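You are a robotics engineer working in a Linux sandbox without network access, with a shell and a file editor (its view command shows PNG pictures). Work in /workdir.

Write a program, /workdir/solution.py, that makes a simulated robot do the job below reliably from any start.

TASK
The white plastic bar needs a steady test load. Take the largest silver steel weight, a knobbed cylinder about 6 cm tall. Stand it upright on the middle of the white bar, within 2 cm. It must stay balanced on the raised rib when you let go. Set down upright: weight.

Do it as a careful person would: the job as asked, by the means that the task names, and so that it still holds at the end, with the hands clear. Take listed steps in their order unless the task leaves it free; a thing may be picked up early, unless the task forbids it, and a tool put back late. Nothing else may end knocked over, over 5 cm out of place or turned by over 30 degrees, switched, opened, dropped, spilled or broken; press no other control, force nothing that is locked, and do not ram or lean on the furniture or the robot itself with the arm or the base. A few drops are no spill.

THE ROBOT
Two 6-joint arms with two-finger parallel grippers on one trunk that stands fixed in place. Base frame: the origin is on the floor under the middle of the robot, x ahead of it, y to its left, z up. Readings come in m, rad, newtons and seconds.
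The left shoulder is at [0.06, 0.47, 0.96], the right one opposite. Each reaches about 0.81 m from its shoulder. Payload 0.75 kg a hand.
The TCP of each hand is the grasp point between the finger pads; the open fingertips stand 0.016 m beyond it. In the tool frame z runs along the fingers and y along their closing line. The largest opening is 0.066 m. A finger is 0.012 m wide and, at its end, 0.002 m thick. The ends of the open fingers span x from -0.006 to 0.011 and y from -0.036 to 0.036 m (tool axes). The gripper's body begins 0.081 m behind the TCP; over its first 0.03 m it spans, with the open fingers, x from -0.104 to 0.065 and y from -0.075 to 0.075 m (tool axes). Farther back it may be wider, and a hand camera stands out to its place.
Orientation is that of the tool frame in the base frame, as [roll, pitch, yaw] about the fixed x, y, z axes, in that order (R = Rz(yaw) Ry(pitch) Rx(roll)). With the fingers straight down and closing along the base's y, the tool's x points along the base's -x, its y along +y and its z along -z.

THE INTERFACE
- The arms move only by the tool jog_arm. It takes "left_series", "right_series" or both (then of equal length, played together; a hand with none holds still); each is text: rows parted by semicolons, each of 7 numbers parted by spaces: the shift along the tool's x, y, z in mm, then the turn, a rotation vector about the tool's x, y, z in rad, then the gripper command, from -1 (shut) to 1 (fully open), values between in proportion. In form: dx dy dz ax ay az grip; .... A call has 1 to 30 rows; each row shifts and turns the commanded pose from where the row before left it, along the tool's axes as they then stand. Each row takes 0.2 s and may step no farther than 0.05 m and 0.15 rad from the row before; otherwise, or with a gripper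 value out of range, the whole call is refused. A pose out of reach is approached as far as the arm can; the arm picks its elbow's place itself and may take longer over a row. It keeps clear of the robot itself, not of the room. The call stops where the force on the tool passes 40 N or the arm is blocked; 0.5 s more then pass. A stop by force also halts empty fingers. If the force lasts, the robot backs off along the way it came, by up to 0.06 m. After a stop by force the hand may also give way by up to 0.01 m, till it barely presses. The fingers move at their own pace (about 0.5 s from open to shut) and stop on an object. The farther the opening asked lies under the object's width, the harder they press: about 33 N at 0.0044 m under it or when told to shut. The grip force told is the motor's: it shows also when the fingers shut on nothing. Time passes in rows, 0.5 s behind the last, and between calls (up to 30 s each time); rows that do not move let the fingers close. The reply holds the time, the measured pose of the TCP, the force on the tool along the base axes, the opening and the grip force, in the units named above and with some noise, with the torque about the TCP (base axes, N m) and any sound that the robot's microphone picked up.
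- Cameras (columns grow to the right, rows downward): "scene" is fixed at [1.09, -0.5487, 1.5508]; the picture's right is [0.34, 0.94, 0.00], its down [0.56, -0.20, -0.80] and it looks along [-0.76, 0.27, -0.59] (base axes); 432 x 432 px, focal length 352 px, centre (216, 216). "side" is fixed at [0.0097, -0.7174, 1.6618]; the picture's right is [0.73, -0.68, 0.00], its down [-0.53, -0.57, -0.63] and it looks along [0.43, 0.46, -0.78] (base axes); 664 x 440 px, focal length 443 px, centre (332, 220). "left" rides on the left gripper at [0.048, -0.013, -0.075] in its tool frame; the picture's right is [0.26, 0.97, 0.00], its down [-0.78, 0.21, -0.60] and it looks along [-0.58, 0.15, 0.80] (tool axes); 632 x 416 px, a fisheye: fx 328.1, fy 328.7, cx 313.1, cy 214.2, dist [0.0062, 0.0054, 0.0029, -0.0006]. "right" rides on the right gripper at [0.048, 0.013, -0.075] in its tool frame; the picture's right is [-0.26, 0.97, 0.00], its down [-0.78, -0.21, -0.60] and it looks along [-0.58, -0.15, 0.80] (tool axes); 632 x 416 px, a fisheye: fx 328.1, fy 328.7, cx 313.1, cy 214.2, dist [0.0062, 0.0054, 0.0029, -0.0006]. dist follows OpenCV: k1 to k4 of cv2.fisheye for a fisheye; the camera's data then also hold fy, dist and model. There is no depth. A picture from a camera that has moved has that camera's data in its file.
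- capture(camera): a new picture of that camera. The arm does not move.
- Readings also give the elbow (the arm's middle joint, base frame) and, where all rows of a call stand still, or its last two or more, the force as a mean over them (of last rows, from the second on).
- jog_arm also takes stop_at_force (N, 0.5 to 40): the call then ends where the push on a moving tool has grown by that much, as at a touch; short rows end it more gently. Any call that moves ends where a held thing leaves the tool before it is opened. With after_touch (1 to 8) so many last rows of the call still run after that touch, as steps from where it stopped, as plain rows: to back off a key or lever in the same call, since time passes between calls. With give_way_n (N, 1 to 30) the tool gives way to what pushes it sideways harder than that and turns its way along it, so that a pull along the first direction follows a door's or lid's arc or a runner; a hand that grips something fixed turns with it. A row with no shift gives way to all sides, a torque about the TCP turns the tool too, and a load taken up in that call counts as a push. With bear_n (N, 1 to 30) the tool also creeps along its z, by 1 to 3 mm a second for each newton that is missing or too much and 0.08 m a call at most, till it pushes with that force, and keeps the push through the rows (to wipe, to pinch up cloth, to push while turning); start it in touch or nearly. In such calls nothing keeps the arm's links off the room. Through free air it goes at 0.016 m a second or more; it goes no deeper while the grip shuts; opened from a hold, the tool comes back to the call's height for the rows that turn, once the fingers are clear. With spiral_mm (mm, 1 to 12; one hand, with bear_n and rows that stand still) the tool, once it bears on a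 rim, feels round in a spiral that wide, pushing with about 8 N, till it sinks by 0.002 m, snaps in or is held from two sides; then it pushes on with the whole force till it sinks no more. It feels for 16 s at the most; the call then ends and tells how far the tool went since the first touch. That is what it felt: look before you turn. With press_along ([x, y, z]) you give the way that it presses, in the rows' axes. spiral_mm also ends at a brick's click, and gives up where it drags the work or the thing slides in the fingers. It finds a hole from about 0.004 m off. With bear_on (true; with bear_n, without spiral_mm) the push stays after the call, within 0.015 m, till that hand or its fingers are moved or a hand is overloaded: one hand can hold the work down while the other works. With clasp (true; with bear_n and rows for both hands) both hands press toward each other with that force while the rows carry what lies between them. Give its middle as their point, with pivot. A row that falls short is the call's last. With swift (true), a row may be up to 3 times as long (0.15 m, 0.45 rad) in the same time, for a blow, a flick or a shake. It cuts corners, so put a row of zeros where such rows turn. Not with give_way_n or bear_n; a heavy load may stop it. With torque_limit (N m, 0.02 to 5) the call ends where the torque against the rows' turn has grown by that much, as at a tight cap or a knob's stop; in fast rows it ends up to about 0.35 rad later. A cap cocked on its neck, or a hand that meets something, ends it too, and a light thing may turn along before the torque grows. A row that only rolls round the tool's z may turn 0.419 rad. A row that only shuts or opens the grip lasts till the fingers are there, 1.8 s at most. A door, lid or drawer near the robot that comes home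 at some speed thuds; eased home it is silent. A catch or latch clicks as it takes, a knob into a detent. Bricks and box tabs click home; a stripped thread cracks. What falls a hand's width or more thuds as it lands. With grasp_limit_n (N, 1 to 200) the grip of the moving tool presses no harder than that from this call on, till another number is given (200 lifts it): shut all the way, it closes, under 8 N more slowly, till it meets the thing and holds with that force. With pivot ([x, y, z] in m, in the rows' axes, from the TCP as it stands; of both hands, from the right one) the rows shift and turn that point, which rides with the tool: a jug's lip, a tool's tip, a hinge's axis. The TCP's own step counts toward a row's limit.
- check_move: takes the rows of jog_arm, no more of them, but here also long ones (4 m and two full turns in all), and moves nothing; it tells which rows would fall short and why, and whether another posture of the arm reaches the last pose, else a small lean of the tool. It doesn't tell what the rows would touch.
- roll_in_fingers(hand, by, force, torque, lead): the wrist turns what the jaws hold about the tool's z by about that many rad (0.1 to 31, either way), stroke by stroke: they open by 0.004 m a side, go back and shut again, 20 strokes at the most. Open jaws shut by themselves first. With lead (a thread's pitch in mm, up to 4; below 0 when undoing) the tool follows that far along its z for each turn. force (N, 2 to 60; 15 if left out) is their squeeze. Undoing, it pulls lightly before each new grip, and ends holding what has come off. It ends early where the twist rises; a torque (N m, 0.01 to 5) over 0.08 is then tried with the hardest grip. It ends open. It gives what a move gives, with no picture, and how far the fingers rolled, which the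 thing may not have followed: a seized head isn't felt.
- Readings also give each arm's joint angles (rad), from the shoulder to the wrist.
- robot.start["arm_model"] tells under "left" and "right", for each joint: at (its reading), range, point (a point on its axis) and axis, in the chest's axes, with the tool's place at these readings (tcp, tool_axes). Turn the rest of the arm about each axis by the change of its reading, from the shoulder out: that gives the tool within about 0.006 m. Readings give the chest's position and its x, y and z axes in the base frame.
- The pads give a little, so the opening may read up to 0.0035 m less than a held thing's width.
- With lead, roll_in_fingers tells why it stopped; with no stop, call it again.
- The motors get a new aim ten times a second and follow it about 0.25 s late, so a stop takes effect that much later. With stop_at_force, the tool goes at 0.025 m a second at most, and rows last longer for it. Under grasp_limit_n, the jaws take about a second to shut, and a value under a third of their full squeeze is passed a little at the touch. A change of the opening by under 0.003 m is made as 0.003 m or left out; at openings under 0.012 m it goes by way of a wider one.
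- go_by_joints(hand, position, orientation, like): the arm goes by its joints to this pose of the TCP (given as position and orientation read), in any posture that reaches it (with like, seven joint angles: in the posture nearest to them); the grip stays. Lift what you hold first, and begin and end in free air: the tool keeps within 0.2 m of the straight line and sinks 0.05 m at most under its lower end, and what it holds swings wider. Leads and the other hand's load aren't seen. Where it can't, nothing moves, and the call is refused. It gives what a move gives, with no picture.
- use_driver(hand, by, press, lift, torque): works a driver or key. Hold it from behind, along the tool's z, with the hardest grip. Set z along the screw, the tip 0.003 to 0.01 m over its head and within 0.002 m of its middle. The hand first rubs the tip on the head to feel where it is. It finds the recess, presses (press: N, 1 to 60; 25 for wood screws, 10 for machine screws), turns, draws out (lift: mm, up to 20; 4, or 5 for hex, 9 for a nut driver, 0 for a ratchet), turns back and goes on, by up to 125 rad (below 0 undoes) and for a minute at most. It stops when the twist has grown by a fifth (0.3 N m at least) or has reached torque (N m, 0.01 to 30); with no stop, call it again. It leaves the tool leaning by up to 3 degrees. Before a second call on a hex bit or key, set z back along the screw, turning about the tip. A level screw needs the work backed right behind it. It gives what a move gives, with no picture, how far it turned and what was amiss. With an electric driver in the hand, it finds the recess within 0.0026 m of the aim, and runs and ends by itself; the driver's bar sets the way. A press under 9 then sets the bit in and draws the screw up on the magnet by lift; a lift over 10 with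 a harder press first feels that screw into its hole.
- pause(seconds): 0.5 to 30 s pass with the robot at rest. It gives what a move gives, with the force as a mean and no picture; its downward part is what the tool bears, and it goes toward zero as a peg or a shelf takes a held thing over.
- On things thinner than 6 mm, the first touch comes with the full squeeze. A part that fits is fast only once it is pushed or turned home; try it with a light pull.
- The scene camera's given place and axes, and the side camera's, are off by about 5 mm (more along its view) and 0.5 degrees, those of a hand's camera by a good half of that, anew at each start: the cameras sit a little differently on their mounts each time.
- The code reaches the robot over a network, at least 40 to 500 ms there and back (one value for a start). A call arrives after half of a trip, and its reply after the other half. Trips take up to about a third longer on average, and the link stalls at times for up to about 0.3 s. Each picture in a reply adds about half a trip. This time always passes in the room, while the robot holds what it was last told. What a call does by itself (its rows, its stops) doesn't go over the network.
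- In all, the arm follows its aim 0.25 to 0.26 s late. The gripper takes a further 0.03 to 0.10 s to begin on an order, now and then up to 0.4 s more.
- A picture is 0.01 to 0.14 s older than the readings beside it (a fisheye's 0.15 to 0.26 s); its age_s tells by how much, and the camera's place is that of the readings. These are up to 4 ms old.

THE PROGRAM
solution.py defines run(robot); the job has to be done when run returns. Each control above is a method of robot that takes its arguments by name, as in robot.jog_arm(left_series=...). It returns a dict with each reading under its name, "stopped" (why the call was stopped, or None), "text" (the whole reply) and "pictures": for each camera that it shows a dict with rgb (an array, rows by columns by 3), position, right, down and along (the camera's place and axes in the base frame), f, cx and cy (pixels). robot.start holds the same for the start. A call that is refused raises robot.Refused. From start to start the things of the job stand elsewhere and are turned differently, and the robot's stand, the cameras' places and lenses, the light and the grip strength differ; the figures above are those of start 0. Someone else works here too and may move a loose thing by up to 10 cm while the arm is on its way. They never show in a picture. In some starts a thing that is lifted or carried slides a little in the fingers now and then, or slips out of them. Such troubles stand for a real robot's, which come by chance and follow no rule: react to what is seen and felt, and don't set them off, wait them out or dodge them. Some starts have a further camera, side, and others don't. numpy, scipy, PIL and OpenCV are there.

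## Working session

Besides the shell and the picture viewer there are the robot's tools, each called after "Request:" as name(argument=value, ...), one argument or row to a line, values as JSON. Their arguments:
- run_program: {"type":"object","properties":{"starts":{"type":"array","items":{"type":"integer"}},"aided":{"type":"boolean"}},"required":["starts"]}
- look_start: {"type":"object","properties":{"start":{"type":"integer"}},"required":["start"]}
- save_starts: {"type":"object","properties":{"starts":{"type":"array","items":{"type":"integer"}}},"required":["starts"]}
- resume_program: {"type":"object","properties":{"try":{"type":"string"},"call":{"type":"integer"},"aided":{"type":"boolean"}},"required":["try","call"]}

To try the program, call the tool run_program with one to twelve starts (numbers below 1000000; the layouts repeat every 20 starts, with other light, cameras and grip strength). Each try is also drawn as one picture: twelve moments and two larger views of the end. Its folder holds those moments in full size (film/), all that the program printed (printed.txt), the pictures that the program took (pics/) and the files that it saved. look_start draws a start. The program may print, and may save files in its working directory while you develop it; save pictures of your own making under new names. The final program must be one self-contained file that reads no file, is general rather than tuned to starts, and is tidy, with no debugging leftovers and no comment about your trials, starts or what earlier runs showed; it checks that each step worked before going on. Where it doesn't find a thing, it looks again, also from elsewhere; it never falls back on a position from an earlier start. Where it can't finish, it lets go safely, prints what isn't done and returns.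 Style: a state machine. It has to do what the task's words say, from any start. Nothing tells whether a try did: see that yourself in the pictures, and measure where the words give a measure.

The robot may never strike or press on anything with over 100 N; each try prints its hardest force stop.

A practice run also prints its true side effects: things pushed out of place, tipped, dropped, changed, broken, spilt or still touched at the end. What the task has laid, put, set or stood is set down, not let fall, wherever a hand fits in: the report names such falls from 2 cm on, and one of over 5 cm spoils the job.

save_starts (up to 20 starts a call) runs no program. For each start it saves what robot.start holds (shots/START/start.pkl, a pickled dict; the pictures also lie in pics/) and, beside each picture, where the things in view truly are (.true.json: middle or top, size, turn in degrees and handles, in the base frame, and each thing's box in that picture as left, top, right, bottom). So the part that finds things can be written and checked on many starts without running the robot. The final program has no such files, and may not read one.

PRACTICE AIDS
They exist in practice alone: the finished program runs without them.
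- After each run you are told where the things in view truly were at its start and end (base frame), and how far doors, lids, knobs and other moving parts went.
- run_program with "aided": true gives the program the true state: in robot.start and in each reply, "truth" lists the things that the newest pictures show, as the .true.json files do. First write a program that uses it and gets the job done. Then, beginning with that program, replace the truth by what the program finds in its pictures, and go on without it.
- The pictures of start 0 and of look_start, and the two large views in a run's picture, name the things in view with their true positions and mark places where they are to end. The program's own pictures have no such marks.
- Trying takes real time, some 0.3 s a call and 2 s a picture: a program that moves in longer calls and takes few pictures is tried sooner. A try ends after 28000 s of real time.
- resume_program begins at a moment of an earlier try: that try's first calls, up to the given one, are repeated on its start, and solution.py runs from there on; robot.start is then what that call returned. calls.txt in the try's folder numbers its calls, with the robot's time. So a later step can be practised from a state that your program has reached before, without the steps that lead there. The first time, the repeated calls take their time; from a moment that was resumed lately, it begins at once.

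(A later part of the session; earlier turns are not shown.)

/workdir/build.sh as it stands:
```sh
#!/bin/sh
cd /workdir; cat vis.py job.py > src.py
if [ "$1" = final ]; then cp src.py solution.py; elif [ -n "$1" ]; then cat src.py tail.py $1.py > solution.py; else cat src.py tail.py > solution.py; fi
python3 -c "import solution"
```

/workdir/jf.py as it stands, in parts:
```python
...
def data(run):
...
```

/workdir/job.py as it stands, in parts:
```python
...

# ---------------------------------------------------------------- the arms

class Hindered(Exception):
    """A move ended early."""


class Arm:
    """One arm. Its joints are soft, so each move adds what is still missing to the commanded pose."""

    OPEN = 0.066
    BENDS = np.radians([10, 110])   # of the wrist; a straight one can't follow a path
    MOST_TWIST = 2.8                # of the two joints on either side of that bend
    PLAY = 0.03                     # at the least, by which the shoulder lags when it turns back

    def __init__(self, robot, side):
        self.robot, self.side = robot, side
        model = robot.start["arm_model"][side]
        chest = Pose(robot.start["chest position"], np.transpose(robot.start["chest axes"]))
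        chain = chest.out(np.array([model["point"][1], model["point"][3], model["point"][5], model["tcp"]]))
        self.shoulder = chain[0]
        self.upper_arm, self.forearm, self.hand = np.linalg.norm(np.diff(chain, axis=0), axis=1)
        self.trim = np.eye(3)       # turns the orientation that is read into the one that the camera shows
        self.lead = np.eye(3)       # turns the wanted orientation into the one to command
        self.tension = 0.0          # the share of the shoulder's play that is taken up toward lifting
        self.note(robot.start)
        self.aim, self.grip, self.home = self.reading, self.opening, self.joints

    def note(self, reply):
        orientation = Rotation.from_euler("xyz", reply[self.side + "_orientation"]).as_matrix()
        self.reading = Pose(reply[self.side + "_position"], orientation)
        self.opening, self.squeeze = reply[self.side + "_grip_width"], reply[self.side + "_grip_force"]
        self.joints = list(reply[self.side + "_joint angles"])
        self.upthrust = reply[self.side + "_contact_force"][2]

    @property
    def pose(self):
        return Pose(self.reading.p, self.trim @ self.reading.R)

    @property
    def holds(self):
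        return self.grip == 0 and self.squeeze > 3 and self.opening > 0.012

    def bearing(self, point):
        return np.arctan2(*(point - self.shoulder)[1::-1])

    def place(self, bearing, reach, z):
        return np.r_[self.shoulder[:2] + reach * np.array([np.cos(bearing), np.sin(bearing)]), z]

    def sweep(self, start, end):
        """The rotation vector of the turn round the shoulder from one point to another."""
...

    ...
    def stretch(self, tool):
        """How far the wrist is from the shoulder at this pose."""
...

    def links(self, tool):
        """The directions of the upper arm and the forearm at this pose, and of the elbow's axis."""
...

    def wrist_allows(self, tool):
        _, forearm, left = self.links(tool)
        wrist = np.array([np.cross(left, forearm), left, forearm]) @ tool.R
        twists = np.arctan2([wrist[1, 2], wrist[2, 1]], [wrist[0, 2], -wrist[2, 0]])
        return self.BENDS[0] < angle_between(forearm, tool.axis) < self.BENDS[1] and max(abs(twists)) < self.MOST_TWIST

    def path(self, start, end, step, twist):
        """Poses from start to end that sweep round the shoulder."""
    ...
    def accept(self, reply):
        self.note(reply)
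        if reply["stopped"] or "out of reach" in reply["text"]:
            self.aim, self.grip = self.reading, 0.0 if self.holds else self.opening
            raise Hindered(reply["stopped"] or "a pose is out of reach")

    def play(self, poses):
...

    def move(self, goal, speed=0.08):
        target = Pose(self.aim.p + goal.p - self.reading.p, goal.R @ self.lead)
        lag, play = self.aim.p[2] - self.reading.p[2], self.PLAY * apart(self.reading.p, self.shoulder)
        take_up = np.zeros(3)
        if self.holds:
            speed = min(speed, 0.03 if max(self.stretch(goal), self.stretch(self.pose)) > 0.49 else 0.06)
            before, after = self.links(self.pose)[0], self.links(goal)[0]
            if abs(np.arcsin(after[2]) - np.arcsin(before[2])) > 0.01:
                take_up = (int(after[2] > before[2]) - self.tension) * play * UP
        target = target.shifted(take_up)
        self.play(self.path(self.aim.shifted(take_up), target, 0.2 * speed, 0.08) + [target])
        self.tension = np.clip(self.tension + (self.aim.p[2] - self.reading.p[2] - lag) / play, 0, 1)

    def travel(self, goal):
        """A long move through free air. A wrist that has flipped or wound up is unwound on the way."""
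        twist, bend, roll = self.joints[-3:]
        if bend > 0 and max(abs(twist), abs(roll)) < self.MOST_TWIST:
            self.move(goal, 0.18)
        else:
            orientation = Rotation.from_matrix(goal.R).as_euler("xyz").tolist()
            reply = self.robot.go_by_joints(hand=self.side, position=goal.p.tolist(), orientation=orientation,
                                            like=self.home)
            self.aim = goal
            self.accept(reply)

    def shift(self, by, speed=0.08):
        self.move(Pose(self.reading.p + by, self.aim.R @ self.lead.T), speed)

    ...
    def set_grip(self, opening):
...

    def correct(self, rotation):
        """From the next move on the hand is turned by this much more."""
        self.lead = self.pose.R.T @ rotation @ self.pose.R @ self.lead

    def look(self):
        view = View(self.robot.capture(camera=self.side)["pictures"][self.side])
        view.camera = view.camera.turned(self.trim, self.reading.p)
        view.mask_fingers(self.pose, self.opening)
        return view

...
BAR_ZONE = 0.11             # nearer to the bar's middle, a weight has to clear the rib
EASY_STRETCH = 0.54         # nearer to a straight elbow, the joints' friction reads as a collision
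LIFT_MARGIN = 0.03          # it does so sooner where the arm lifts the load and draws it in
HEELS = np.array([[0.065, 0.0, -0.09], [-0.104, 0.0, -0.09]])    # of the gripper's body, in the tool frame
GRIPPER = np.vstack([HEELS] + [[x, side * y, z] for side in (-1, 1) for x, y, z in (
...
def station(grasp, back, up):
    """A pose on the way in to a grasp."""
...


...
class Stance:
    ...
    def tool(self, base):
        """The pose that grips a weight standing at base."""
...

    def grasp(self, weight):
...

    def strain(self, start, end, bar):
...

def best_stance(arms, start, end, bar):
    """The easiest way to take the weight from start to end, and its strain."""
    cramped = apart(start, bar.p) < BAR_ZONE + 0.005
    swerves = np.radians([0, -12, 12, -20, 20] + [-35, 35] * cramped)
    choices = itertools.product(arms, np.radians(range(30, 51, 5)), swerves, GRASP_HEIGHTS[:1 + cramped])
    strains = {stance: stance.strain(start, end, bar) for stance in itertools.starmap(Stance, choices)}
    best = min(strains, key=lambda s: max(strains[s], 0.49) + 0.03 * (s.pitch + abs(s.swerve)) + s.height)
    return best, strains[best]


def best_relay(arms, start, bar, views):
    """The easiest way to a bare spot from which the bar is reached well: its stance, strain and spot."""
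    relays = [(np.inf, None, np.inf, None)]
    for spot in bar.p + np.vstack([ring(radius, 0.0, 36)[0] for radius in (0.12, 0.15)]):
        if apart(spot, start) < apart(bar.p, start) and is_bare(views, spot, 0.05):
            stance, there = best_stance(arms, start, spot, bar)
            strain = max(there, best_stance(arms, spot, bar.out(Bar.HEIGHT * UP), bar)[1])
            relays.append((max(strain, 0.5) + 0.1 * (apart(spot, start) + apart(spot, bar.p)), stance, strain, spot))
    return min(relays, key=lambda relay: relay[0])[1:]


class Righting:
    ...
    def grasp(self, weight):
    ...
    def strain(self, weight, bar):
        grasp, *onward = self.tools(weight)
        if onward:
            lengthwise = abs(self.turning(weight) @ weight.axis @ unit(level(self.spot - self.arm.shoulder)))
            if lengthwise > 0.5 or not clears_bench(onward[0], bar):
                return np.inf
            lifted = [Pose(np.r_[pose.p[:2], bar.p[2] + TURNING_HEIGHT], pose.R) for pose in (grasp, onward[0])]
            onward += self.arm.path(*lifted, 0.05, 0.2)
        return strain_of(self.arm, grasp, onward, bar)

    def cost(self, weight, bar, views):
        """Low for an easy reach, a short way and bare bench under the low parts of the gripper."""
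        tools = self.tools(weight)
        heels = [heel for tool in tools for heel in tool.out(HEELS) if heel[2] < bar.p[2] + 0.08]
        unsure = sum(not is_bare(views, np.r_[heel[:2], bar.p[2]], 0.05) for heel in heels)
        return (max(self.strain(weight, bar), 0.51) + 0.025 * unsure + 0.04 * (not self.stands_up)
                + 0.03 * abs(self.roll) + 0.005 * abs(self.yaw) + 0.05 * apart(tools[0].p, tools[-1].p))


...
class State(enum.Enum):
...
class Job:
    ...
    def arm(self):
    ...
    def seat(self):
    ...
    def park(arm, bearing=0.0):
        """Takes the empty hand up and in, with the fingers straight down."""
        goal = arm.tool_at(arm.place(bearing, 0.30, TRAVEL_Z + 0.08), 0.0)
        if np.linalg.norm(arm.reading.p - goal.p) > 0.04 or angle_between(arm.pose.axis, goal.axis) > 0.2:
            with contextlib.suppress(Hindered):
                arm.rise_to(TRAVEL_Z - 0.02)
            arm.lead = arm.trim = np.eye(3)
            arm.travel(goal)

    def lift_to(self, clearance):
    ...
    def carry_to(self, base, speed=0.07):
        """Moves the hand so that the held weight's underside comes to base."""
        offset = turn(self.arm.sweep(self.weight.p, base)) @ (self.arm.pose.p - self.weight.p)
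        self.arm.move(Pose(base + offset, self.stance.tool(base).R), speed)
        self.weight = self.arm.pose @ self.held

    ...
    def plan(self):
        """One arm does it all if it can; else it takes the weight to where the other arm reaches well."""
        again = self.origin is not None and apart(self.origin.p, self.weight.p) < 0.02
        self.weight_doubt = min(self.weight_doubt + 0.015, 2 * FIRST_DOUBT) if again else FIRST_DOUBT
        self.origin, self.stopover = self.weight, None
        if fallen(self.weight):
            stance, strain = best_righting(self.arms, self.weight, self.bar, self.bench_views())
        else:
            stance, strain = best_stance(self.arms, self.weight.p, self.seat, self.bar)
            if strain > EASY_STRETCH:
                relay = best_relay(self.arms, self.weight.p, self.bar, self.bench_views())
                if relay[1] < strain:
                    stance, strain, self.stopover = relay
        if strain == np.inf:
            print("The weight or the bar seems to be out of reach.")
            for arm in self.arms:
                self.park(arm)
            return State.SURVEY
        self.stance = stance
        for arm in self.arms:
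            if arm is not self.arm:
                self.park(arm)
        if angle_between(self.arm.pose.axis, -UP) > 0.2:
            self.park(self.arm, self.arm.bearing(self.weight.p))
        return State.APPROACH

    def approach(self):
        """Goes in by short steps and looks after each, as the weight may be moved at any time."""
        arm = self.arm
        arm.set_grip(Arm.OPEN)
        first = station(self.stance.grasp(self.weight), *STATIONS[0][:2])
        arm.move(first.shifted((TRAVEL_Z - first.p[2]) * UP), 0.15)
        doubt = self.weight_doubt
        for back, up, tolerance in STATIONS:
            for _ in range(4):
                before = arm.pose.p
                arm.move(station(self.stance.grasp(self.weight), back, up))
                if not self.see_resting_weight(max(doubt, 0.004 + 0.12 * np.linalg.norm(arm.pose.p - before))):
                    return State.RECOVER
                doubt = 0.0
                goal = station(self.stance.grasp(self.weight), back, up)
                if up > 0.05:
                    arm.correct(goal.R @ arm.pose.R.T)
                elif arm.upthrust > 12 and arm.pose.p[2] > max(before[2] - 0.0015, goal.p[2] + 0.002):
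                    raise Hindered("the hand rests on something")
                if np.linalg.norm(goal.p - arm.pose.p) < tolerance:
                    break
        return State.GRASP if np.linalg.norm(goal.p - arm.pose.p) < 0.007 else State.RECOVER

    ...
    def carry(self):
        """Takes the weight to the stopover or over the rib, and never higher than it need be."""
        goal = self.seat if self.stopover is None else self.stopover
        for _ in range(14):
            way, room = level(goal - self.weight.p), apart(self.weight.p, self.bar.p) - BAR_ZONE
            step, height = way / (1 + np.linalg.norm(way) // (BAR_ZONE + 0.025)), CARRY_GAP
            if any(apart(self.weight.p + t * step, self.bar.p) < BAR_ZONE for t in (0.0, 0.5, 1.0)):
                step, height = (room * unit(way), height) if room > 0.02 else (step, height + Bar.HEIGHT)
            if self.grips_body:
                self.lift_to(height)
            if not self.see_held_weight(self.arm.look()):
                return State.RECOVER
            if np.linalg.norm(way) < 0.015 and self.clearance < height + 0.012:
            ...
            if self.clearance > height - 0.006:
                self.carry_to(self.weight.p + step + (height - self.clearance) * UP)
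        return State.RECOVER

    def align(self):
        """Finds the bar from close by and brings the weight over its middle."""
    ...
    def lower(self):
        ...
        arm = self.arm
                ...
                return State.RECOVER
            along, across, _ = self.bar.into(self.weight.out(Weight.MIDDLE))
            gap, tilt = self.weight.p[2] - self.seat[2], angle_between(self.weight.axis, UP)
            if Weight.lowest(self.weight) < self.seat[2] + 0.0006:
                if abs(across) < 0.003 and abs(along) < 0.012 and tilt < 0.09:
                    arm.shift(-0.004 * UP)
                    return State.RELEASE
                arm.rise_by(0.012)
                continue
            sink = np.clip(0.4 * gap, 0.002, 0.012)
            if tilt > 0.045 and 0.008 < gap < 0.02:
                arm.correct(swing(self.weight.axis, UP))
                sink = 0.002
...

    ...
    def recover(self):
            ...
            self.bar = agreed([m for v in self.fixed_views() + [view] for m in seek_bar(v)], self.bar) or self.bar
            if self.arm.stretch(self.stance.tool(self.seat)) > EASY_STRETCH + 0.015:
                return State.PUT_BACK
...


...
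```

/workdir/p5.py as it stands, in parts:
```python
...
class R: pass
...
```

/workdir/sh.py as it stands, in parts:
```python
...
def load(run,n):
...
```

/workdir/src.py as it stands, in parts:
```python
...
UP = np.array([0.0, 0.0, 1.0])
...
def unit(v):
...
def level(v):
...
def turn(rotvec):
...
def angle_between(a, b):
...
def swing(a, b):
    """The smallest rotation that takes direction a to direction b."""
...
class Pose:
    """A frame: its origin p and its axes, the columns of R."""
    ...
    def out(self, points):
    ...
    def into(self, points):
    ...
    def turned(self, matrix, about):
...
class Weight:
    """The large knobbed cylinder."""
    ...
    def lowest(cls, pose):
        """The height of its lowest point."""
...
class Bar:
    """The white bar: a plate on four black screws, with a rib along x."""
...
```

```bash
cd /workdir && cat jf.py; python3 jf.py 022_start316 | head -30 | cut -c1-200
```

```text
from src import *
import pickle,sys
class Chain:
    def __init__(s,model,chest):
        c=Pose(chest[0],np.transpose(chest[1])); k=[0,1,3,4,5,6]; s.k=k
        s.at=np.array(model['at'])[k]; s.pts=c.out(np.array(model['point']))[k]; s.axes=(np.array(model['axis'])@c.R.T)[k]
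        s.tool=c@Pose(model['tcp'],Rotation.from_matrix(np.transpose(model['tool_axes'])).as_matrix())
    def fk(s,q):
        T=Pose(np.zeros(3)); P=[];A=[]
        for p,a,d in zip(s.pts,s.axes,q-s.at):
            P.append(T.out(p));A.append(T.R@a); T=T.turned(turn(unit(A[-1])*d),P[-1])
        tool=T@s.tool; return tool,np.vstack([np.cross(A,tool.p-np.array(P)).T,np.array(A).T])
    def ik(s,goal,q):
        q=q.copy()
        for _ in range(8):
            t,J=s.fk(q); q+=np.linalg.solve(J,np.r_[goal.p-t.p,rotvec_of(goal.R@t.R.T)])
        return q
def data(run):
    D=pickle.load(open(f'runs/{run}/joints.pkl','rb')); ch={k:Chain(D['model'][k],D['chest']) for k in ('left','right')}; prev={k:ch[k].at for k in ch}; out=[]
    for j in D['J']:
        c=ch[j['side']]; q0=np.array(j['q'])[c.k]; q=c.ik(Pose(*j['read']),q0); qa=c.ik(Pose(*j['aim']),q0)
        out.append(dict(j,q=q,lead=qa-q,dq=q-prev[j['side']],err=q-q0,tau=c.fk(q)[1].T@np.r_[j['F'],j['M']],J=c.fk(q)[1])); prev[j['side']]=q
    return out
if __name__=='__main__':
    f=lambda v,k=1000:' '.join('%5.0f'%(k*x) for x in v)
    for d in data(sys.argv[1]): print(d['side'][0],'H' if d['holds'] else ' ','dq',f(d['dq']),'| lead',f(d['lead']),'| tau',f(d['tau'],100))
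r   dq  -907  -450   352     9    95  -905 | lead     5   -19     2    -9     6     3 | tau    16   -38  -499     3  -338     5
l   dq     0     1    -1    -0     3    -1 | lead     0    -1     2    -1    -4     1 | tau    22   -12     3    14     4    -1
l   dq  -221    -9   475   669 -1251 -1892 | lead    -1    14     4    -4    -6     4 | tau    37  -275  -229    21   -34    -9
l   dq    -6   177   134   758  -163  -803 | lead     2    13     3    -6    -9     7 | tau    55  -271  -219    16    43    -9
l   dq    71   186  -263  -464   -23   474 | lead     5     8    -7    -8    -6     8 | tau    -7  -111   332   -20   112     6
l   dq     8     1    -4    25   -22    -7 | lead     3     2   -10   -37    -2    34 | tau     9  -213    57   -15    67   -11
l   dq     8    83   -87   -24    -7    22 | lead     3    11    -9     6    -6    -7 | tau   118  -184   260    -6   159     8
l   dq     6    79   -64    46   -14   -43 | lead     3    10    -7    12    -7   -13 | tau    74  -364   100   -14   109   -10
l   dq     8    54   -65   -58     0    62 | lead     2     7     0    34    -8   -35 | tau    34  -318   156    -3   114     4
l H dq    -1     1    -2    40    -1   -43 | lead     2     5     2    -7    -7     8 | tau    64  -227    80     4    56     7
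l H dq     2   -10    -6  -206    35   205 | lead     1   -42     2   -13    -2    20 | tau  -134   657   167   -18   -56     2
l H dq    -0   -14     0  -102    35   109 | lead     1   -59    -6    -9    -8    12 | tau   -40   912   424   -27    52     8
l H dq     0    -6    -5   -68    25    70 | lead     1   -77   -10    -9    -6    13 | tau   -12  1183   534   -36    74     5
l H dq     1    -2   -10   -61    24    67 | lead     0   -97   -11    -1    -3     3 | tau  -149  1488   513   -49     1     5
l H dq     0    -1   -12   -49    26    53 | lead     0  -114   -11     3    -3    -3 | tau  -133  1667   491   -47   -36     7
l H dq    -1    -1    -1    -4     8     4 | lead     0     0     0     0     0     0 | tau    75   119   216   -18    86    -8
l H dq     0    -0    -0   -31    27    32 | lead    -0   -28    -7    -9     4    11 | tau   -94   448    55   -10   -76     6
l H dq    -1   -13    -4   -47    41    51 | lead     0   -47   -15    -6     3     7 | tau   -18   881   438   -33    67     4
l H dq     1   -22   -11   -29    33    32 | lead    -0   -49   -17    -7     5     9 | tau    37   947   532   -28   113     8
l H dq   -94  -178   353   788  -266  -823 | lead    -8   -24     2   -59    -0    59 | tau     3    13  -446    26   -85    -6
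l H dq    -6    -0    12   151   -13  -157 | lead    -2    -0    -4   -67     1    70 | tau    19   -37  -124    -2     8   -11
l H dq    -0     7     2   153    -3  -151 | lead    -2    17    -1   -65    -3    64 | tau    37  -319  -148    -1    44   -12
l H dq     4     8     1   155    -4  -153 | lead    -6    34     1   -61    -1    55 | tau   109  -709  -184     1    88   -11
l   dq    -2    19     1    34     0   -35 | lead    -4    15     1   -96    -1    90 | tau    73  -239  -122     2    59    -6
l   dq    -1    -8     0  -315     1   319 | lead    -3   -27    -7   -94     6    89 | tau     9   492    94     2   -35     8
l   dq    -0   -54   -10  -329    24   335 | lead    -3   -26   -15   -75    14    72 | tau    82   424   193    -3    20     8
l   dq   -38  -217   223   137    18  -161 | lead    -6   -18    -9   -84    15    77 | tau   -21   302  -239     6  -113   -12
l   dq    -1  -104   -69  -508   118   526 | lead    -5   -12   -28   -37    23    32 | tau    48   482   348   -21    75     4
l   dq   100  -390  -138  -660  1299   857 | lead    -2    15   -41     1    27    -5 | tau   -20   252   187    -4   -75    -5
l   dq     0    -0    -7     2     8     0 | lead    -3    15   -34    -2    19    -6 | tau    28   186   230     8     0     2
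```

```bash
cd /workdir && export OMP_NUM_THREADS=1 && cat > jl.py <<'E'
from jf import *
import glob,os
rows=[]
for d in sorted(glob.glob('runs/0[12]*_*')):
    if not os.path.exists(d+'/joints.pkl'): continue
    try: D=data(d[5:])
    except Exception as e: continue
    for j in D:
        if j['stopped']: continue
        sh=np.array([0.06,0.47 if j['side']=='left' else -0.47]); r=np.linalg.norm(j['read'][0][:2]-sh)
        rows.append((d[5:],j['side'],j['holds'],r,j['read'][0][2],j['dq'],j['lead'],j['F'][2]))
pickle.dump(rows,open('jl.pkl','wb'))
for holds in (1,0):
  for name,k in (('shoulder',1),('elbow',2)):
    for sign in (-1,1):
        s=''
        for lo,hi in ((0.3,0.5),(0.5,0.58),(0.58,0.63),(0.63,0.75)):
            v=[1000*x[6][k] for x in rows if bool(x[2])==bool(holds) and lo<=x[3]<hi and 0.006<sign*x[5][k]<0.12 and x[4]>0.845 and (not holds or x[7]<6)]
            s+=' | r<%.2f n%3d '%(hi,len(v))+(' '.join('%4.0f'%p for p in np.percentile(v,[5,25,50,75,95])) if v else '')
        print('H' if holds else 'E',name[:2],'up  ' if sign<0 else 'down',s)
print('big shoulder leads')
for t in sorted({x[0] for x in rows}):
    v=[(round(x[3],2),int(1000*x[6][1]),int(1000*x[5][1])) for x in rows if x[0]==t and x[2] and x[6][1]<-0.062]
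    if v: print(t,v[:7])
import json
B={}
for n in range(20):
    for f in glob.glob(f'shots/{n}/**/*.true.json',recursive=True):
        J=json.load(open(f)); J=J if isinstance(J,list) else J.get('things',J)
        for t in J:
            if t['name']=='white bar': B[n]=tuple(np.round(t['centre'][:2],2))
print({b:[n for n in B if B[n]==b] for b in set(B.values())})
E
python3 jl.py | sed 's/np.float64//g'
```

```text
H sh up    | r<0.50 n  4  -54  -49  -41  -34  -34 | r<0.58 n 50  -52  -48  -46  -42  -38 | r<0.63 n 44  -62  -52  -48  -46  -40 | r<0.75 n  6  -75  -62  -56  -50  -44
H sh down  | r<0.50 n 11    3    5    8   11   12 | r<0.58 n 33   -2   -1    1    7   13 | r<0.63 n 36   -5   -3   -2    0    9 | r<0.75 n 31  -19  -11   -8   -5    5
H el up    | r<0.50 n  2  -17  -16  -16  -16  -15 | r<0.58 n 37  -22  -16  -13   -9   -5 | r<0.63 n 39  -20  -15  -13   -9   -4 | r<0.75 n 97  -21  -11   -3   14   23
H el down  | r<0.50 n  6    3    4    6    7    7 | r<0.58 n 39  -11   -1    1    3    5 | r<0.63 n 22   -4    1    3    6   10 | r<0.75 n 49   -0    8   11   14   18
E sh up    | r<0.50 n 54  -34  -21  -17   -8   13 | r<0.58 n 51  -42  -30  -26  -24  -15 | r<0.63 n 32  -48  -34  -32  -28  -24 | r<0.75 n 14  -50  -43  -39  -36  -24
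E sh down  | r<0.50 n 35   -5    9   11   12   16 | r<0.58 n 46   -5    7   10   12   15 | r<0.63 n 24   -3    8   11   13   17 | r<0.75 n  4    7    7    8    9   10
E el up    | r<0.50 n 81  -17  -11   -7   -5   -1 | r<0.58 n 97  -18  -11   -9   -6   -3 | r<0.63 n 50  -18  -14   -9   -3   -0 | r<0.75 n 20  -13   -7   -1    5   12
E el down  | r<0.50 n 30  -15   -9   -1    4    9 | r<0.58 n  9   -3    3    5    8    9 | r<0.63 n  0  | r<0.75 n  0 
big shoulder leads
019_start131 [((0.6), -69, -9), ((0.6), -66, -37)]
021_start208 [((0.58), -63, -26), ((0.58), -63, -16)]
021_start212 [((0.62), -71, 0), ((0.62), -63, -1)]
022_start310 [((0.67), -72, -1), ((0.67), -81, 0), ((0.66), -88, -1), ((0.66), -102, -1), ((0.67), -107, -1)]
022_start314 [((0.66), -62, -21), ((0.66), -78, -6), ((0.66), -95, -2), ((0.66), -108, -1), ((0.65), -69, -2), ((0.66), -68, -2), ((0.66), -88, -2)]
022_start316 [((0.64), -77, -5), ((0.64), -96, -1), ((0.64), -114, 0)]
{((0.5), (0.08)): [12], ((0.55), (0.08)): [0], ((0.45), (0.08)): [1, 2, 3, 4, 6, 9, 10, 17, 19], ((0.45), (0.18)): [18], ((0.55), (-0.02)): [14], ((0.45), (0.03)): [5], ((0.5), (0.13)): [7, 8, 13], ((0.55), (0.13)): [11], ((0.45), (0.13)): [15, 16]}
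```

```bash
cd /workdir && cat > ov.py <<'E'
import glob,re,numpy as np
# where the hand stood at first sight of the bar against where it let go: radial, tangential, height (mm)
for d in sorted(glob.glob('runs/019_*')+glob.glob('runs/02*_*')):
    L=open(d+'/out.txt').read().split('\n'); at=None; first=None
    for l in L:
        m=re.search(r'move (\w) t \S+ at (\[.*?\])',l)
        if m: at=(m[1],np.array(eval(m[2])))
        if l.startswith('STATE grasp'): first=None
        if l.startswith('STATE carry -> State.ALIGN') and first is None: first=at
        if l.startswith('STATE lower -> State.RELEASE'):
            sh=np.array([0.06,0.47 if at[0]=='l' else -0.47]); r=at[1][:2]-sh; R=np.linalg.norm(r); r/=R; e=first[1]-at[1]
            print(d[14:],at[0],'r%.2f'%R,'%3.0f %3.0f %3.0f'%(1000*e[:2]@r,1000*(r[0]*e[1]-r[1]*e[0]),1000*e[2]),end=' ;  ')
E
python3 ov.py
```

```text
103 r r0.67 -39  27  17 ;  120 l r0.63 -50  15  22 ;  131 l r0.60 -48  -9  17 ;  146 r r0.68 -53   4  12 ;  141 r r0.68  -6 -18  25 ;  152 l r0.59   3 -12  21 ;  156 l r0.52   6   1  34 ;  200 l r0.63  -4   6  23 ;  204 r r0.67   9   8  28 ;  205 r r0.64  -2 -18  14 ;  207 l r0.56   1   3  22 ;  208 l r0.55   5   2  23 ;  212 l r0.59   1   9  23 ;  215 l r0.52  -0   4  18 ;  218 l r0.49  -5   7  17 ;  301 l r0.55   6  19  26 ;  302 r r0.67  -2   1  28 ;  303 r r0.68   5  19  15 ;  306 r r0.68   1  -4  18 ;  309 r r0.68   2 -18  24 ;  310 r r0.67   1   1  19 ;  311 l r0.59  14 -27  27 ;  313 l r0.56  -8  -3  26 ;  316 l r0.52   9   3  18 ;  317 l r0.55   4   1  21 ;  
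```

```bash
cd /workdir && export OMP_NUM_THREADS=1 && cp job.py job_v4.py && python3 - <<'E'
s=open('job.py').read()
def rep(a,b,n=1):
    global s
    assert s.count(a)==n,(s.count(a),a); s=s.replace(a,b)
rep("""    PLAY = 0.03                     # at the least, by which the shoulder lags when it turns back
""","""    SINKING_LAG = (-np.inf, 0.008)  # of the loaded shoulder below its command, when it is about to sink
    RISING_LAG = (0.036, 0.06)      # or to rise; more lag adds no strength
""")
rep("""        self.lead = np.eye(3)       # turns the wanted orientation into the one to command
        self.tension = 0.0          # the share of the shoulder's play that is taken up toward lifting
        self.note(robot.start)
        self.aim, self.grip, self.home = self.reading, self.opening, self.joints
""","""        self.note(robot.start)
        self.aim, self.grip, self.home = self.reading, self.opening, self.joints
        self.wanted = self.aim.R    # the orientation that should be read
""")
rep("""    @property
    def holds(self):""","""    @property
    def attitude(self):
        \"\"\"The orientation that the hand is to keep.\"\"\"
        return self.trim @ self.wanted

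    @property
    def holds(self):""")
rep("""    def place(self, bearing, reach, z):""","""    def outward(self, point):
        return unit(level(point - self.shoulder))

    def place(self, bearing, reach, z):""")
rep("""    def wrist_allows(self, tool):""","""    def elevation(self, tool):
        \"\"\"Of the upper arm at this pose.\"\"\"
        return np.arcsin(self.links(tool)[0][2])

    def wrist_allows(self, tool):""")
rep("""            self.aim, self.grip = self.reading, 0.0 if self.holds else self.opening
""","""            self.aim, self.wanted = self.reading, self.reading.R
            self.grip = 0.0 if self.holds else self.opening
""")
a=s.index("    def move(self, goal, speed=0.08):"); b=s.index("    def travel(self, goal):")
s=s[:a]+'''    def take_up(self, goal):
        """The rotation of the command round the shoulder that takes up its play toward the goal."""
        rise = self.elevation(goal) - self.elevation(self.pose)
        lag = self.elevation(self.aim) - self.elevation(self.reading)
        if not self.holds or abs(rise) < 0.002:
            return np.eye(3)
        needed = np.clip(lag, *(self.RISING_LAG if rise > 0 else self.SINKING_LAG))
        return turn((lag - needed) * self.links(self.aim)[2])

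    def move(self, goal, speed=0.08):
        if self.holds:
            speed = min(speed, 0.03 if max(self.stretch(goal), self.stretch(self.pose)) > EASY_STRETCH else 0.06)
        self.wanted = self.trim.T @ goal.R
        start = self.aim.turned(self.take_up(goal), self.shoulder)
        lead = turn(self.sweep(self.reading.p, goal.p)) @ (start.p - self.reading.p)
        target = Pose(goal.p + lead, self.wanted @ self.reading.R.T @ start.R)
        self.play(self.path(self.aim, start, 0.025, 0.08) + self.path(start, target, 0.2 * speed, 0.08) + [target])

'''+s[b:]
rep("""            self.aim = goal
            self.accept(reply)""","""            self.aim, self.wanted = goal, goal.R
            self.accept(reply)""")
rep("Pose(self.reading.p + by, self.aim.R @ self.lead.T)","Pose(self.reading.p + by, self.attitude)")
a=s.index("    def correct(self, rotation):"); b=s.index("    def look(self):")
s=s[:a]+s[b:]
rep("arm.lead = arm.trim = np.eye(3)","arm.trim = np.eye(3)")
rep("""EASY_STRETCH = 0.54         # nearer to a straight elbow, the joints' friction reads as a collision
LIFT_MARGIN = 0.03          # it does so sooner where the arm lifts the load and draws it in
""","""LIFT_MARGIN = 0.01          # of stretch: lifting is harder than setting down
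""")
rep("""class Hindered(Exception):""","""EASY_STRETCH = 0.485    # from shoulder to wrist; farther out the shoulder may hold the load but fail to lift it
FULL_STRETCH = 0.555    # nearer to a straight elbow, the joints' friction reads as a collision


class Hindered(Exception):""")
rep("# ---------------------------------------------------------------- the arms\n\n","# ---------------------------------------------------------------- the arms\n\n")
rep("max(strains[s], 0.49)","max(strains[s], 0.45)")
rep("relays.append((max(strain, 0.5) +","relays.append((max(strain, 0.45) +")
rep("unit(level(self.spot - self.arm.shoulder)))","self.arm.outward(self.spot))")
rep("max(self.strain(weight, bar), 0.51)","max(self.strain(weight, bar), EASY_STRETCH)")
rep("if relay[1] < strain:","if relay[1] < strain - 0.01:")
rep('''        """Moves the hand so that the held weight's underside comes to base."""
        offset = turn(self.arm.sweep(self.weight.p, base)) @ (self.arm.pose.p - self.weight.p)
        self.arm.move(Pose(base + offset, self.stance.tool(base).R), speed)
''','''        """Moves the hand so that the held weight is upright with its underside at base."""
        attitude = turn(self.arm.sweep(self.weight.p, base)) @ self.arm.attitude
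        if angle_between(attitude @ self.held.axis, UP) > 0.03:
            attitude = swing(attitude @ self.held.axis, UP) @ attitude
        self.arm.move(Pose(base - attitude @ self.held.p, attitude), speed)
''')
rep("""                before = arm.pose.p
                arm.move(station(self.stance.grasp(self.weight), back, up))
""","""                before, goal = arm.pose.p, station(self.stance.grasp(self.weight), back, up)
                arm.move(goal if up > 0.02 else Pose(goal.p, arm.attitude))
""")
rep("""                if up > 0.05:
                    arm.correct(goal.R @ arm.pose.R.T)
                elif arm.upthrust > 12 and arm.pose.p[2] > max(before[2] - 0.0015, goal.p[2] + 0.002):
""","""                if up < 0.05 and arm.upthrust > 12 and arm.pose.p[2] > max(before[2] - 0.0015, goal.p[2] + 0.002):
""")
rep('''        """Takes the weight to the stopover or over the rib, and never higher than it need be."""
        goal = self.seat if self.stopover is None else self.stopover
''','''        """Takes the weight to the stopover or just short of the rib's middle, and never higher than it need be."""
        goal = self.seat - 0.01 * self.arm.outward(self.seat) if self.stopover is None else self.stopover
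''')
rep("""                self.carry_to(self.weight.p + step + (height - self.clearance) * UP)
""","""                self.carry_to(self.weight.p + step + (height - self.clearance) * UP)
            elif room > -0.01:      # it is too far out to be lifted
                self.carry_to(self.weight.p - 0.02 * self.arm.outward(self.weight.p) + 0.01 * UP)
""")
a=s.index("            along, across, _ = self.bar.into(self.weight.out(Weight.MIDDLE))"); b=s.index("        return State.RECOVER\n\n    def release")
s=s[:a]+'''            along, across, _ = self.bar.into(self.weight.out(Weight.MIDDLE))
            if Weight.lowest(self.weight) < self.seat[2] + 0.0006:
                if abs(across) < 0.003 and abs(along) < 0.012 and angle_between(self.weight.axis, UP) < 0.09:
                    arm.shift(-0.004 * UP)
                    return State.RELEASE
                self.lift_to(self.clearance + 0.008)
            along, across, gap = self.bar.into(self.weight.p) - Bar.HEIGHT * UP
            centred = abs(across) < 0.001 + 0.3 * gap and abs(along) < 0.005 + 0.3 * gap
            sink = np.clip(0.4 * gap, 0.002, 0.012) if centred else 0.0
            self.carry_to(self.weight.p - 0.8 * self.bar.R @ [along, across, 0.0] - sink * UP)
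'''+s[b:]
rep("""        else:
            return State.RECOVER
        arm.set_grip(Arm.OPEN)
        self.weight = self.weight.turned""","""        else:
            if self.clearance > 0.005:
                return State.RECOVER
        arm.set_grip(Arm.OPEN)
        self.weight = self.weight.turned""")
rep("> EASY_STRETCH + 0.015:","> FULL_STRETCH:")
open('job.py','w').write(s)
E
./build.sh && cat p5.py
```

```text
from src import *
import pickle,time,json,glob
class R: pass
for n in range(20):
    r=R(); r.start=pickle.load(open(f'shots/{n}/start.pkl','rb')); arms=[Arm(r,'left'),Arm(r,'right')]
    views=[(v,bench_grey(v)) for v in (View(p) for k,p in r.start['pictures'].items())]
    T={}
    for f in glob.glob(f'shots/{n}/pics/*.true.json'):
        d=json.load(open(f)); d=d if isinstance(d,list) else d.get('things',d)
        for t in d: T[t['name']]=t
    b=np.array(T['white bar']['centre']); w=np.array(T['500 g test weight']['centre'])
    bar=Pose([*b[:2],.8],turn(np.pi/2*UP)); w=np.r_[w[:2],.8]
    t=time.time(); s,st=best_stance(arms,w,bar.out(Bar.HEIGHT*UP),bar); spot=None; st0=st
    if st>EASY_STRETCH:
        rl=best_relay(arms,w,bar,views)
        if rl[1]<st: s,st,spot=rl
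    print(n,b.round(2),w.round(2),s.arm.side,np.degrees([s.pitch,s.swerve]).round(),'%.3f %.3f'%(st0,st),spot is not None and spot.round(2),'%.1fs'%(time.time()-t))
```

```bash
cd /workdir && export OMP_NUM_THREADS=1 && sed -i 's/self.lift_to(self.clearance + 0.008)/self.lift_to(self.clearance + 0.012)/' job.py && ./build.sh && sed -i 's/if rl\[1\]<st:/if rl[1]<st-0.01:/; s/^for n in range(20)/for n in (0,1,2,3,5,7,8,11,12,14,15,16,18)/' p5.py && python3 p5.py
```

```text
0 [0.55 0.08 0.82] [ 0.53 -0.12  0.8 ] right [ 50. -12.] inf 0.480 [0.46 0.   0.8 ] 0.8s
1 [0.45 0.08 0.82] [ 0.43 -0.12  0.8 ] right [30.  0.] 0.528 0.446 [ 0.35 -0.03  0.8 ] 1.3s
2 [0.45 0.08 0.82] [ 0.43 -0.12  0.8 ] right [30.  0.] 0.528 0.446 [ 0.35 -0.03  0.8 ] 2.1s
3 [0.45 0.08 0.82] [ 0.43 -0.12  0.8 ] right [30.  0.] 0.528 0.446 [ 0.35 -0.03  0.8 ] 1.3s
5 [0.45 0.03 0.82] [ 0.43 -0.17  0.8 ] right [30.  0.] 0.489 0.443 [ 0.35 -0.03  0.8 ] 1.1s
7 [0.5  0.13 0.82] [ 0.48 -0.07  0.8 ] right [ 50. -12.] 0.545 0.449 [0.4  0.02 0.8 ] 1.8s
8 [0.5  0.13 0.82] [ 0.48 -0.07  0.8 ] right [ 50. -12.] 0.545 0.452 [0.4  0.02 0.8 ] 1.2s
11 [0.55 0.13 0.82] [ 0.53 -0.07  0.8 ] right [ 50. -12.] 0.585 0.479 [0.45 0.02 0.8 ] 1.2s
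12 [0.5  0.08 0.82] [ 0.48 -0.12  0.8 ] right [ 50. -12.] 0.558 0.444 [0.41 0.   0.8 ] 1.6s
14 [ 0.55 -0.02  0.82] [ 0.53 -0.22  0.8 ] right [ 50. -12.] 0.520 0.520 False 1.3s
15 [0.45 0.13 0.82] [ 0.43 -0.07  0.8 ] right [ 45. -12.] 0.516 0.450 [ 0.4  -0.01  0.8 ] 2.3s
16 [0.45 0.13 0.82] [ 0.43 -0.07  0.8 ] right [ 45. -12.] 0.516 0.450 [ 0.4  -0.01  0.8 ] 2.1s
18 [0.45 0.18 0.82] [ 0.43 -0.02  0.8 ] left [ 50. -12.] 0.476 0.476 False 0.0s
```

```bash
cd /workdir && export OMP_NUM_THREADS=1 && sed -i 's/max(strains\[s\], 0.45)/max(strains[s], 0.46)/; s/max(strain, 0.45) +/max(strain, 0.47) +/' job.py && ./build.sh && python3 p5.py | cut -c1-100
```

```text
0 [0.55 0.08 0.82] [ 0.53 -0.12  0.8 ] right [ 50. -12.] inf 0.480 [0.46 0.   0.8 ] 0.8s
1 [0.45 0.08 0.82] [ 0.43 -0.12  0.8 ] right [30.  0.] 0.528 0.469 [ 0.37 -0.05  0.8 ] 1.3s
2 [0.45 0.08 0.82] [ 0.43 -0.12  0.8 ] right [30.  0.] 0.528 0.469 [ 0.37 -0.05  0.8 ] 1.9s
3 [0.45 0.08 0.82] [ 0.43 -0.12  0.8 ] right [30.  0.] 0.528 0.469 [ 0.37 -0.05  0.8 ] 1.3s
5 [0.45 0.03 0.82] [ 0.43 -0.17  0.8 ] right [30.  0.] 0.489 0.466 [ 0.35 -0.03  0.8 ] 1.0s
7 [0.5  0.13 0.82] [ 0.48 -0.07  0.8 ] right [ 50. -12.] 0.545 0.456 [0.42 0.   0.8 ] 1.7s
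8 [0.5  0.13 0.82] [ 0.48 -0.07  0.8 ] right [ 50. -12.] 0.545 0.456 [0.42 0.   0.8 ] 1.2s
11 [0.55 0.13 0.82] [ 0.53 -0.07  0.8 ] right [ 50. -12.] 0.585 0.479 [0.45 0.02 0.8 ] 1.2s
12 [0.5  0.08 0.82] [ 0.48 -0.12  0.8 ] right [ 45. -12.] 0.558 0.465 [ 0.42 -0.01  0.8 ] 1.5s
14 [ 0.55 -0.02  0.82] [ 0.53 -0.22  0.8 ] right [ 50. -12.] 0.520 0.520 False 1.2s
15 [0.45 0.13 0.82] [ 0.43 -0.07  0.8 ] right [35.  0.] 0.516 0.465 [ 0.4  -0.01  0.8 ] 2.2s
16 [0.45 0.13 0.82] [ 0.43 -0.07  0.8 ] right [35.  0.] 0.516 0.465 [ 0.4  -0.01  0.8 ] 2.1s
18 [0.45 0.18 0.82] [ 0.43 -0.02  0.8 ] left [ 50. -12.] 0.476 0.476 False 0.0s
```

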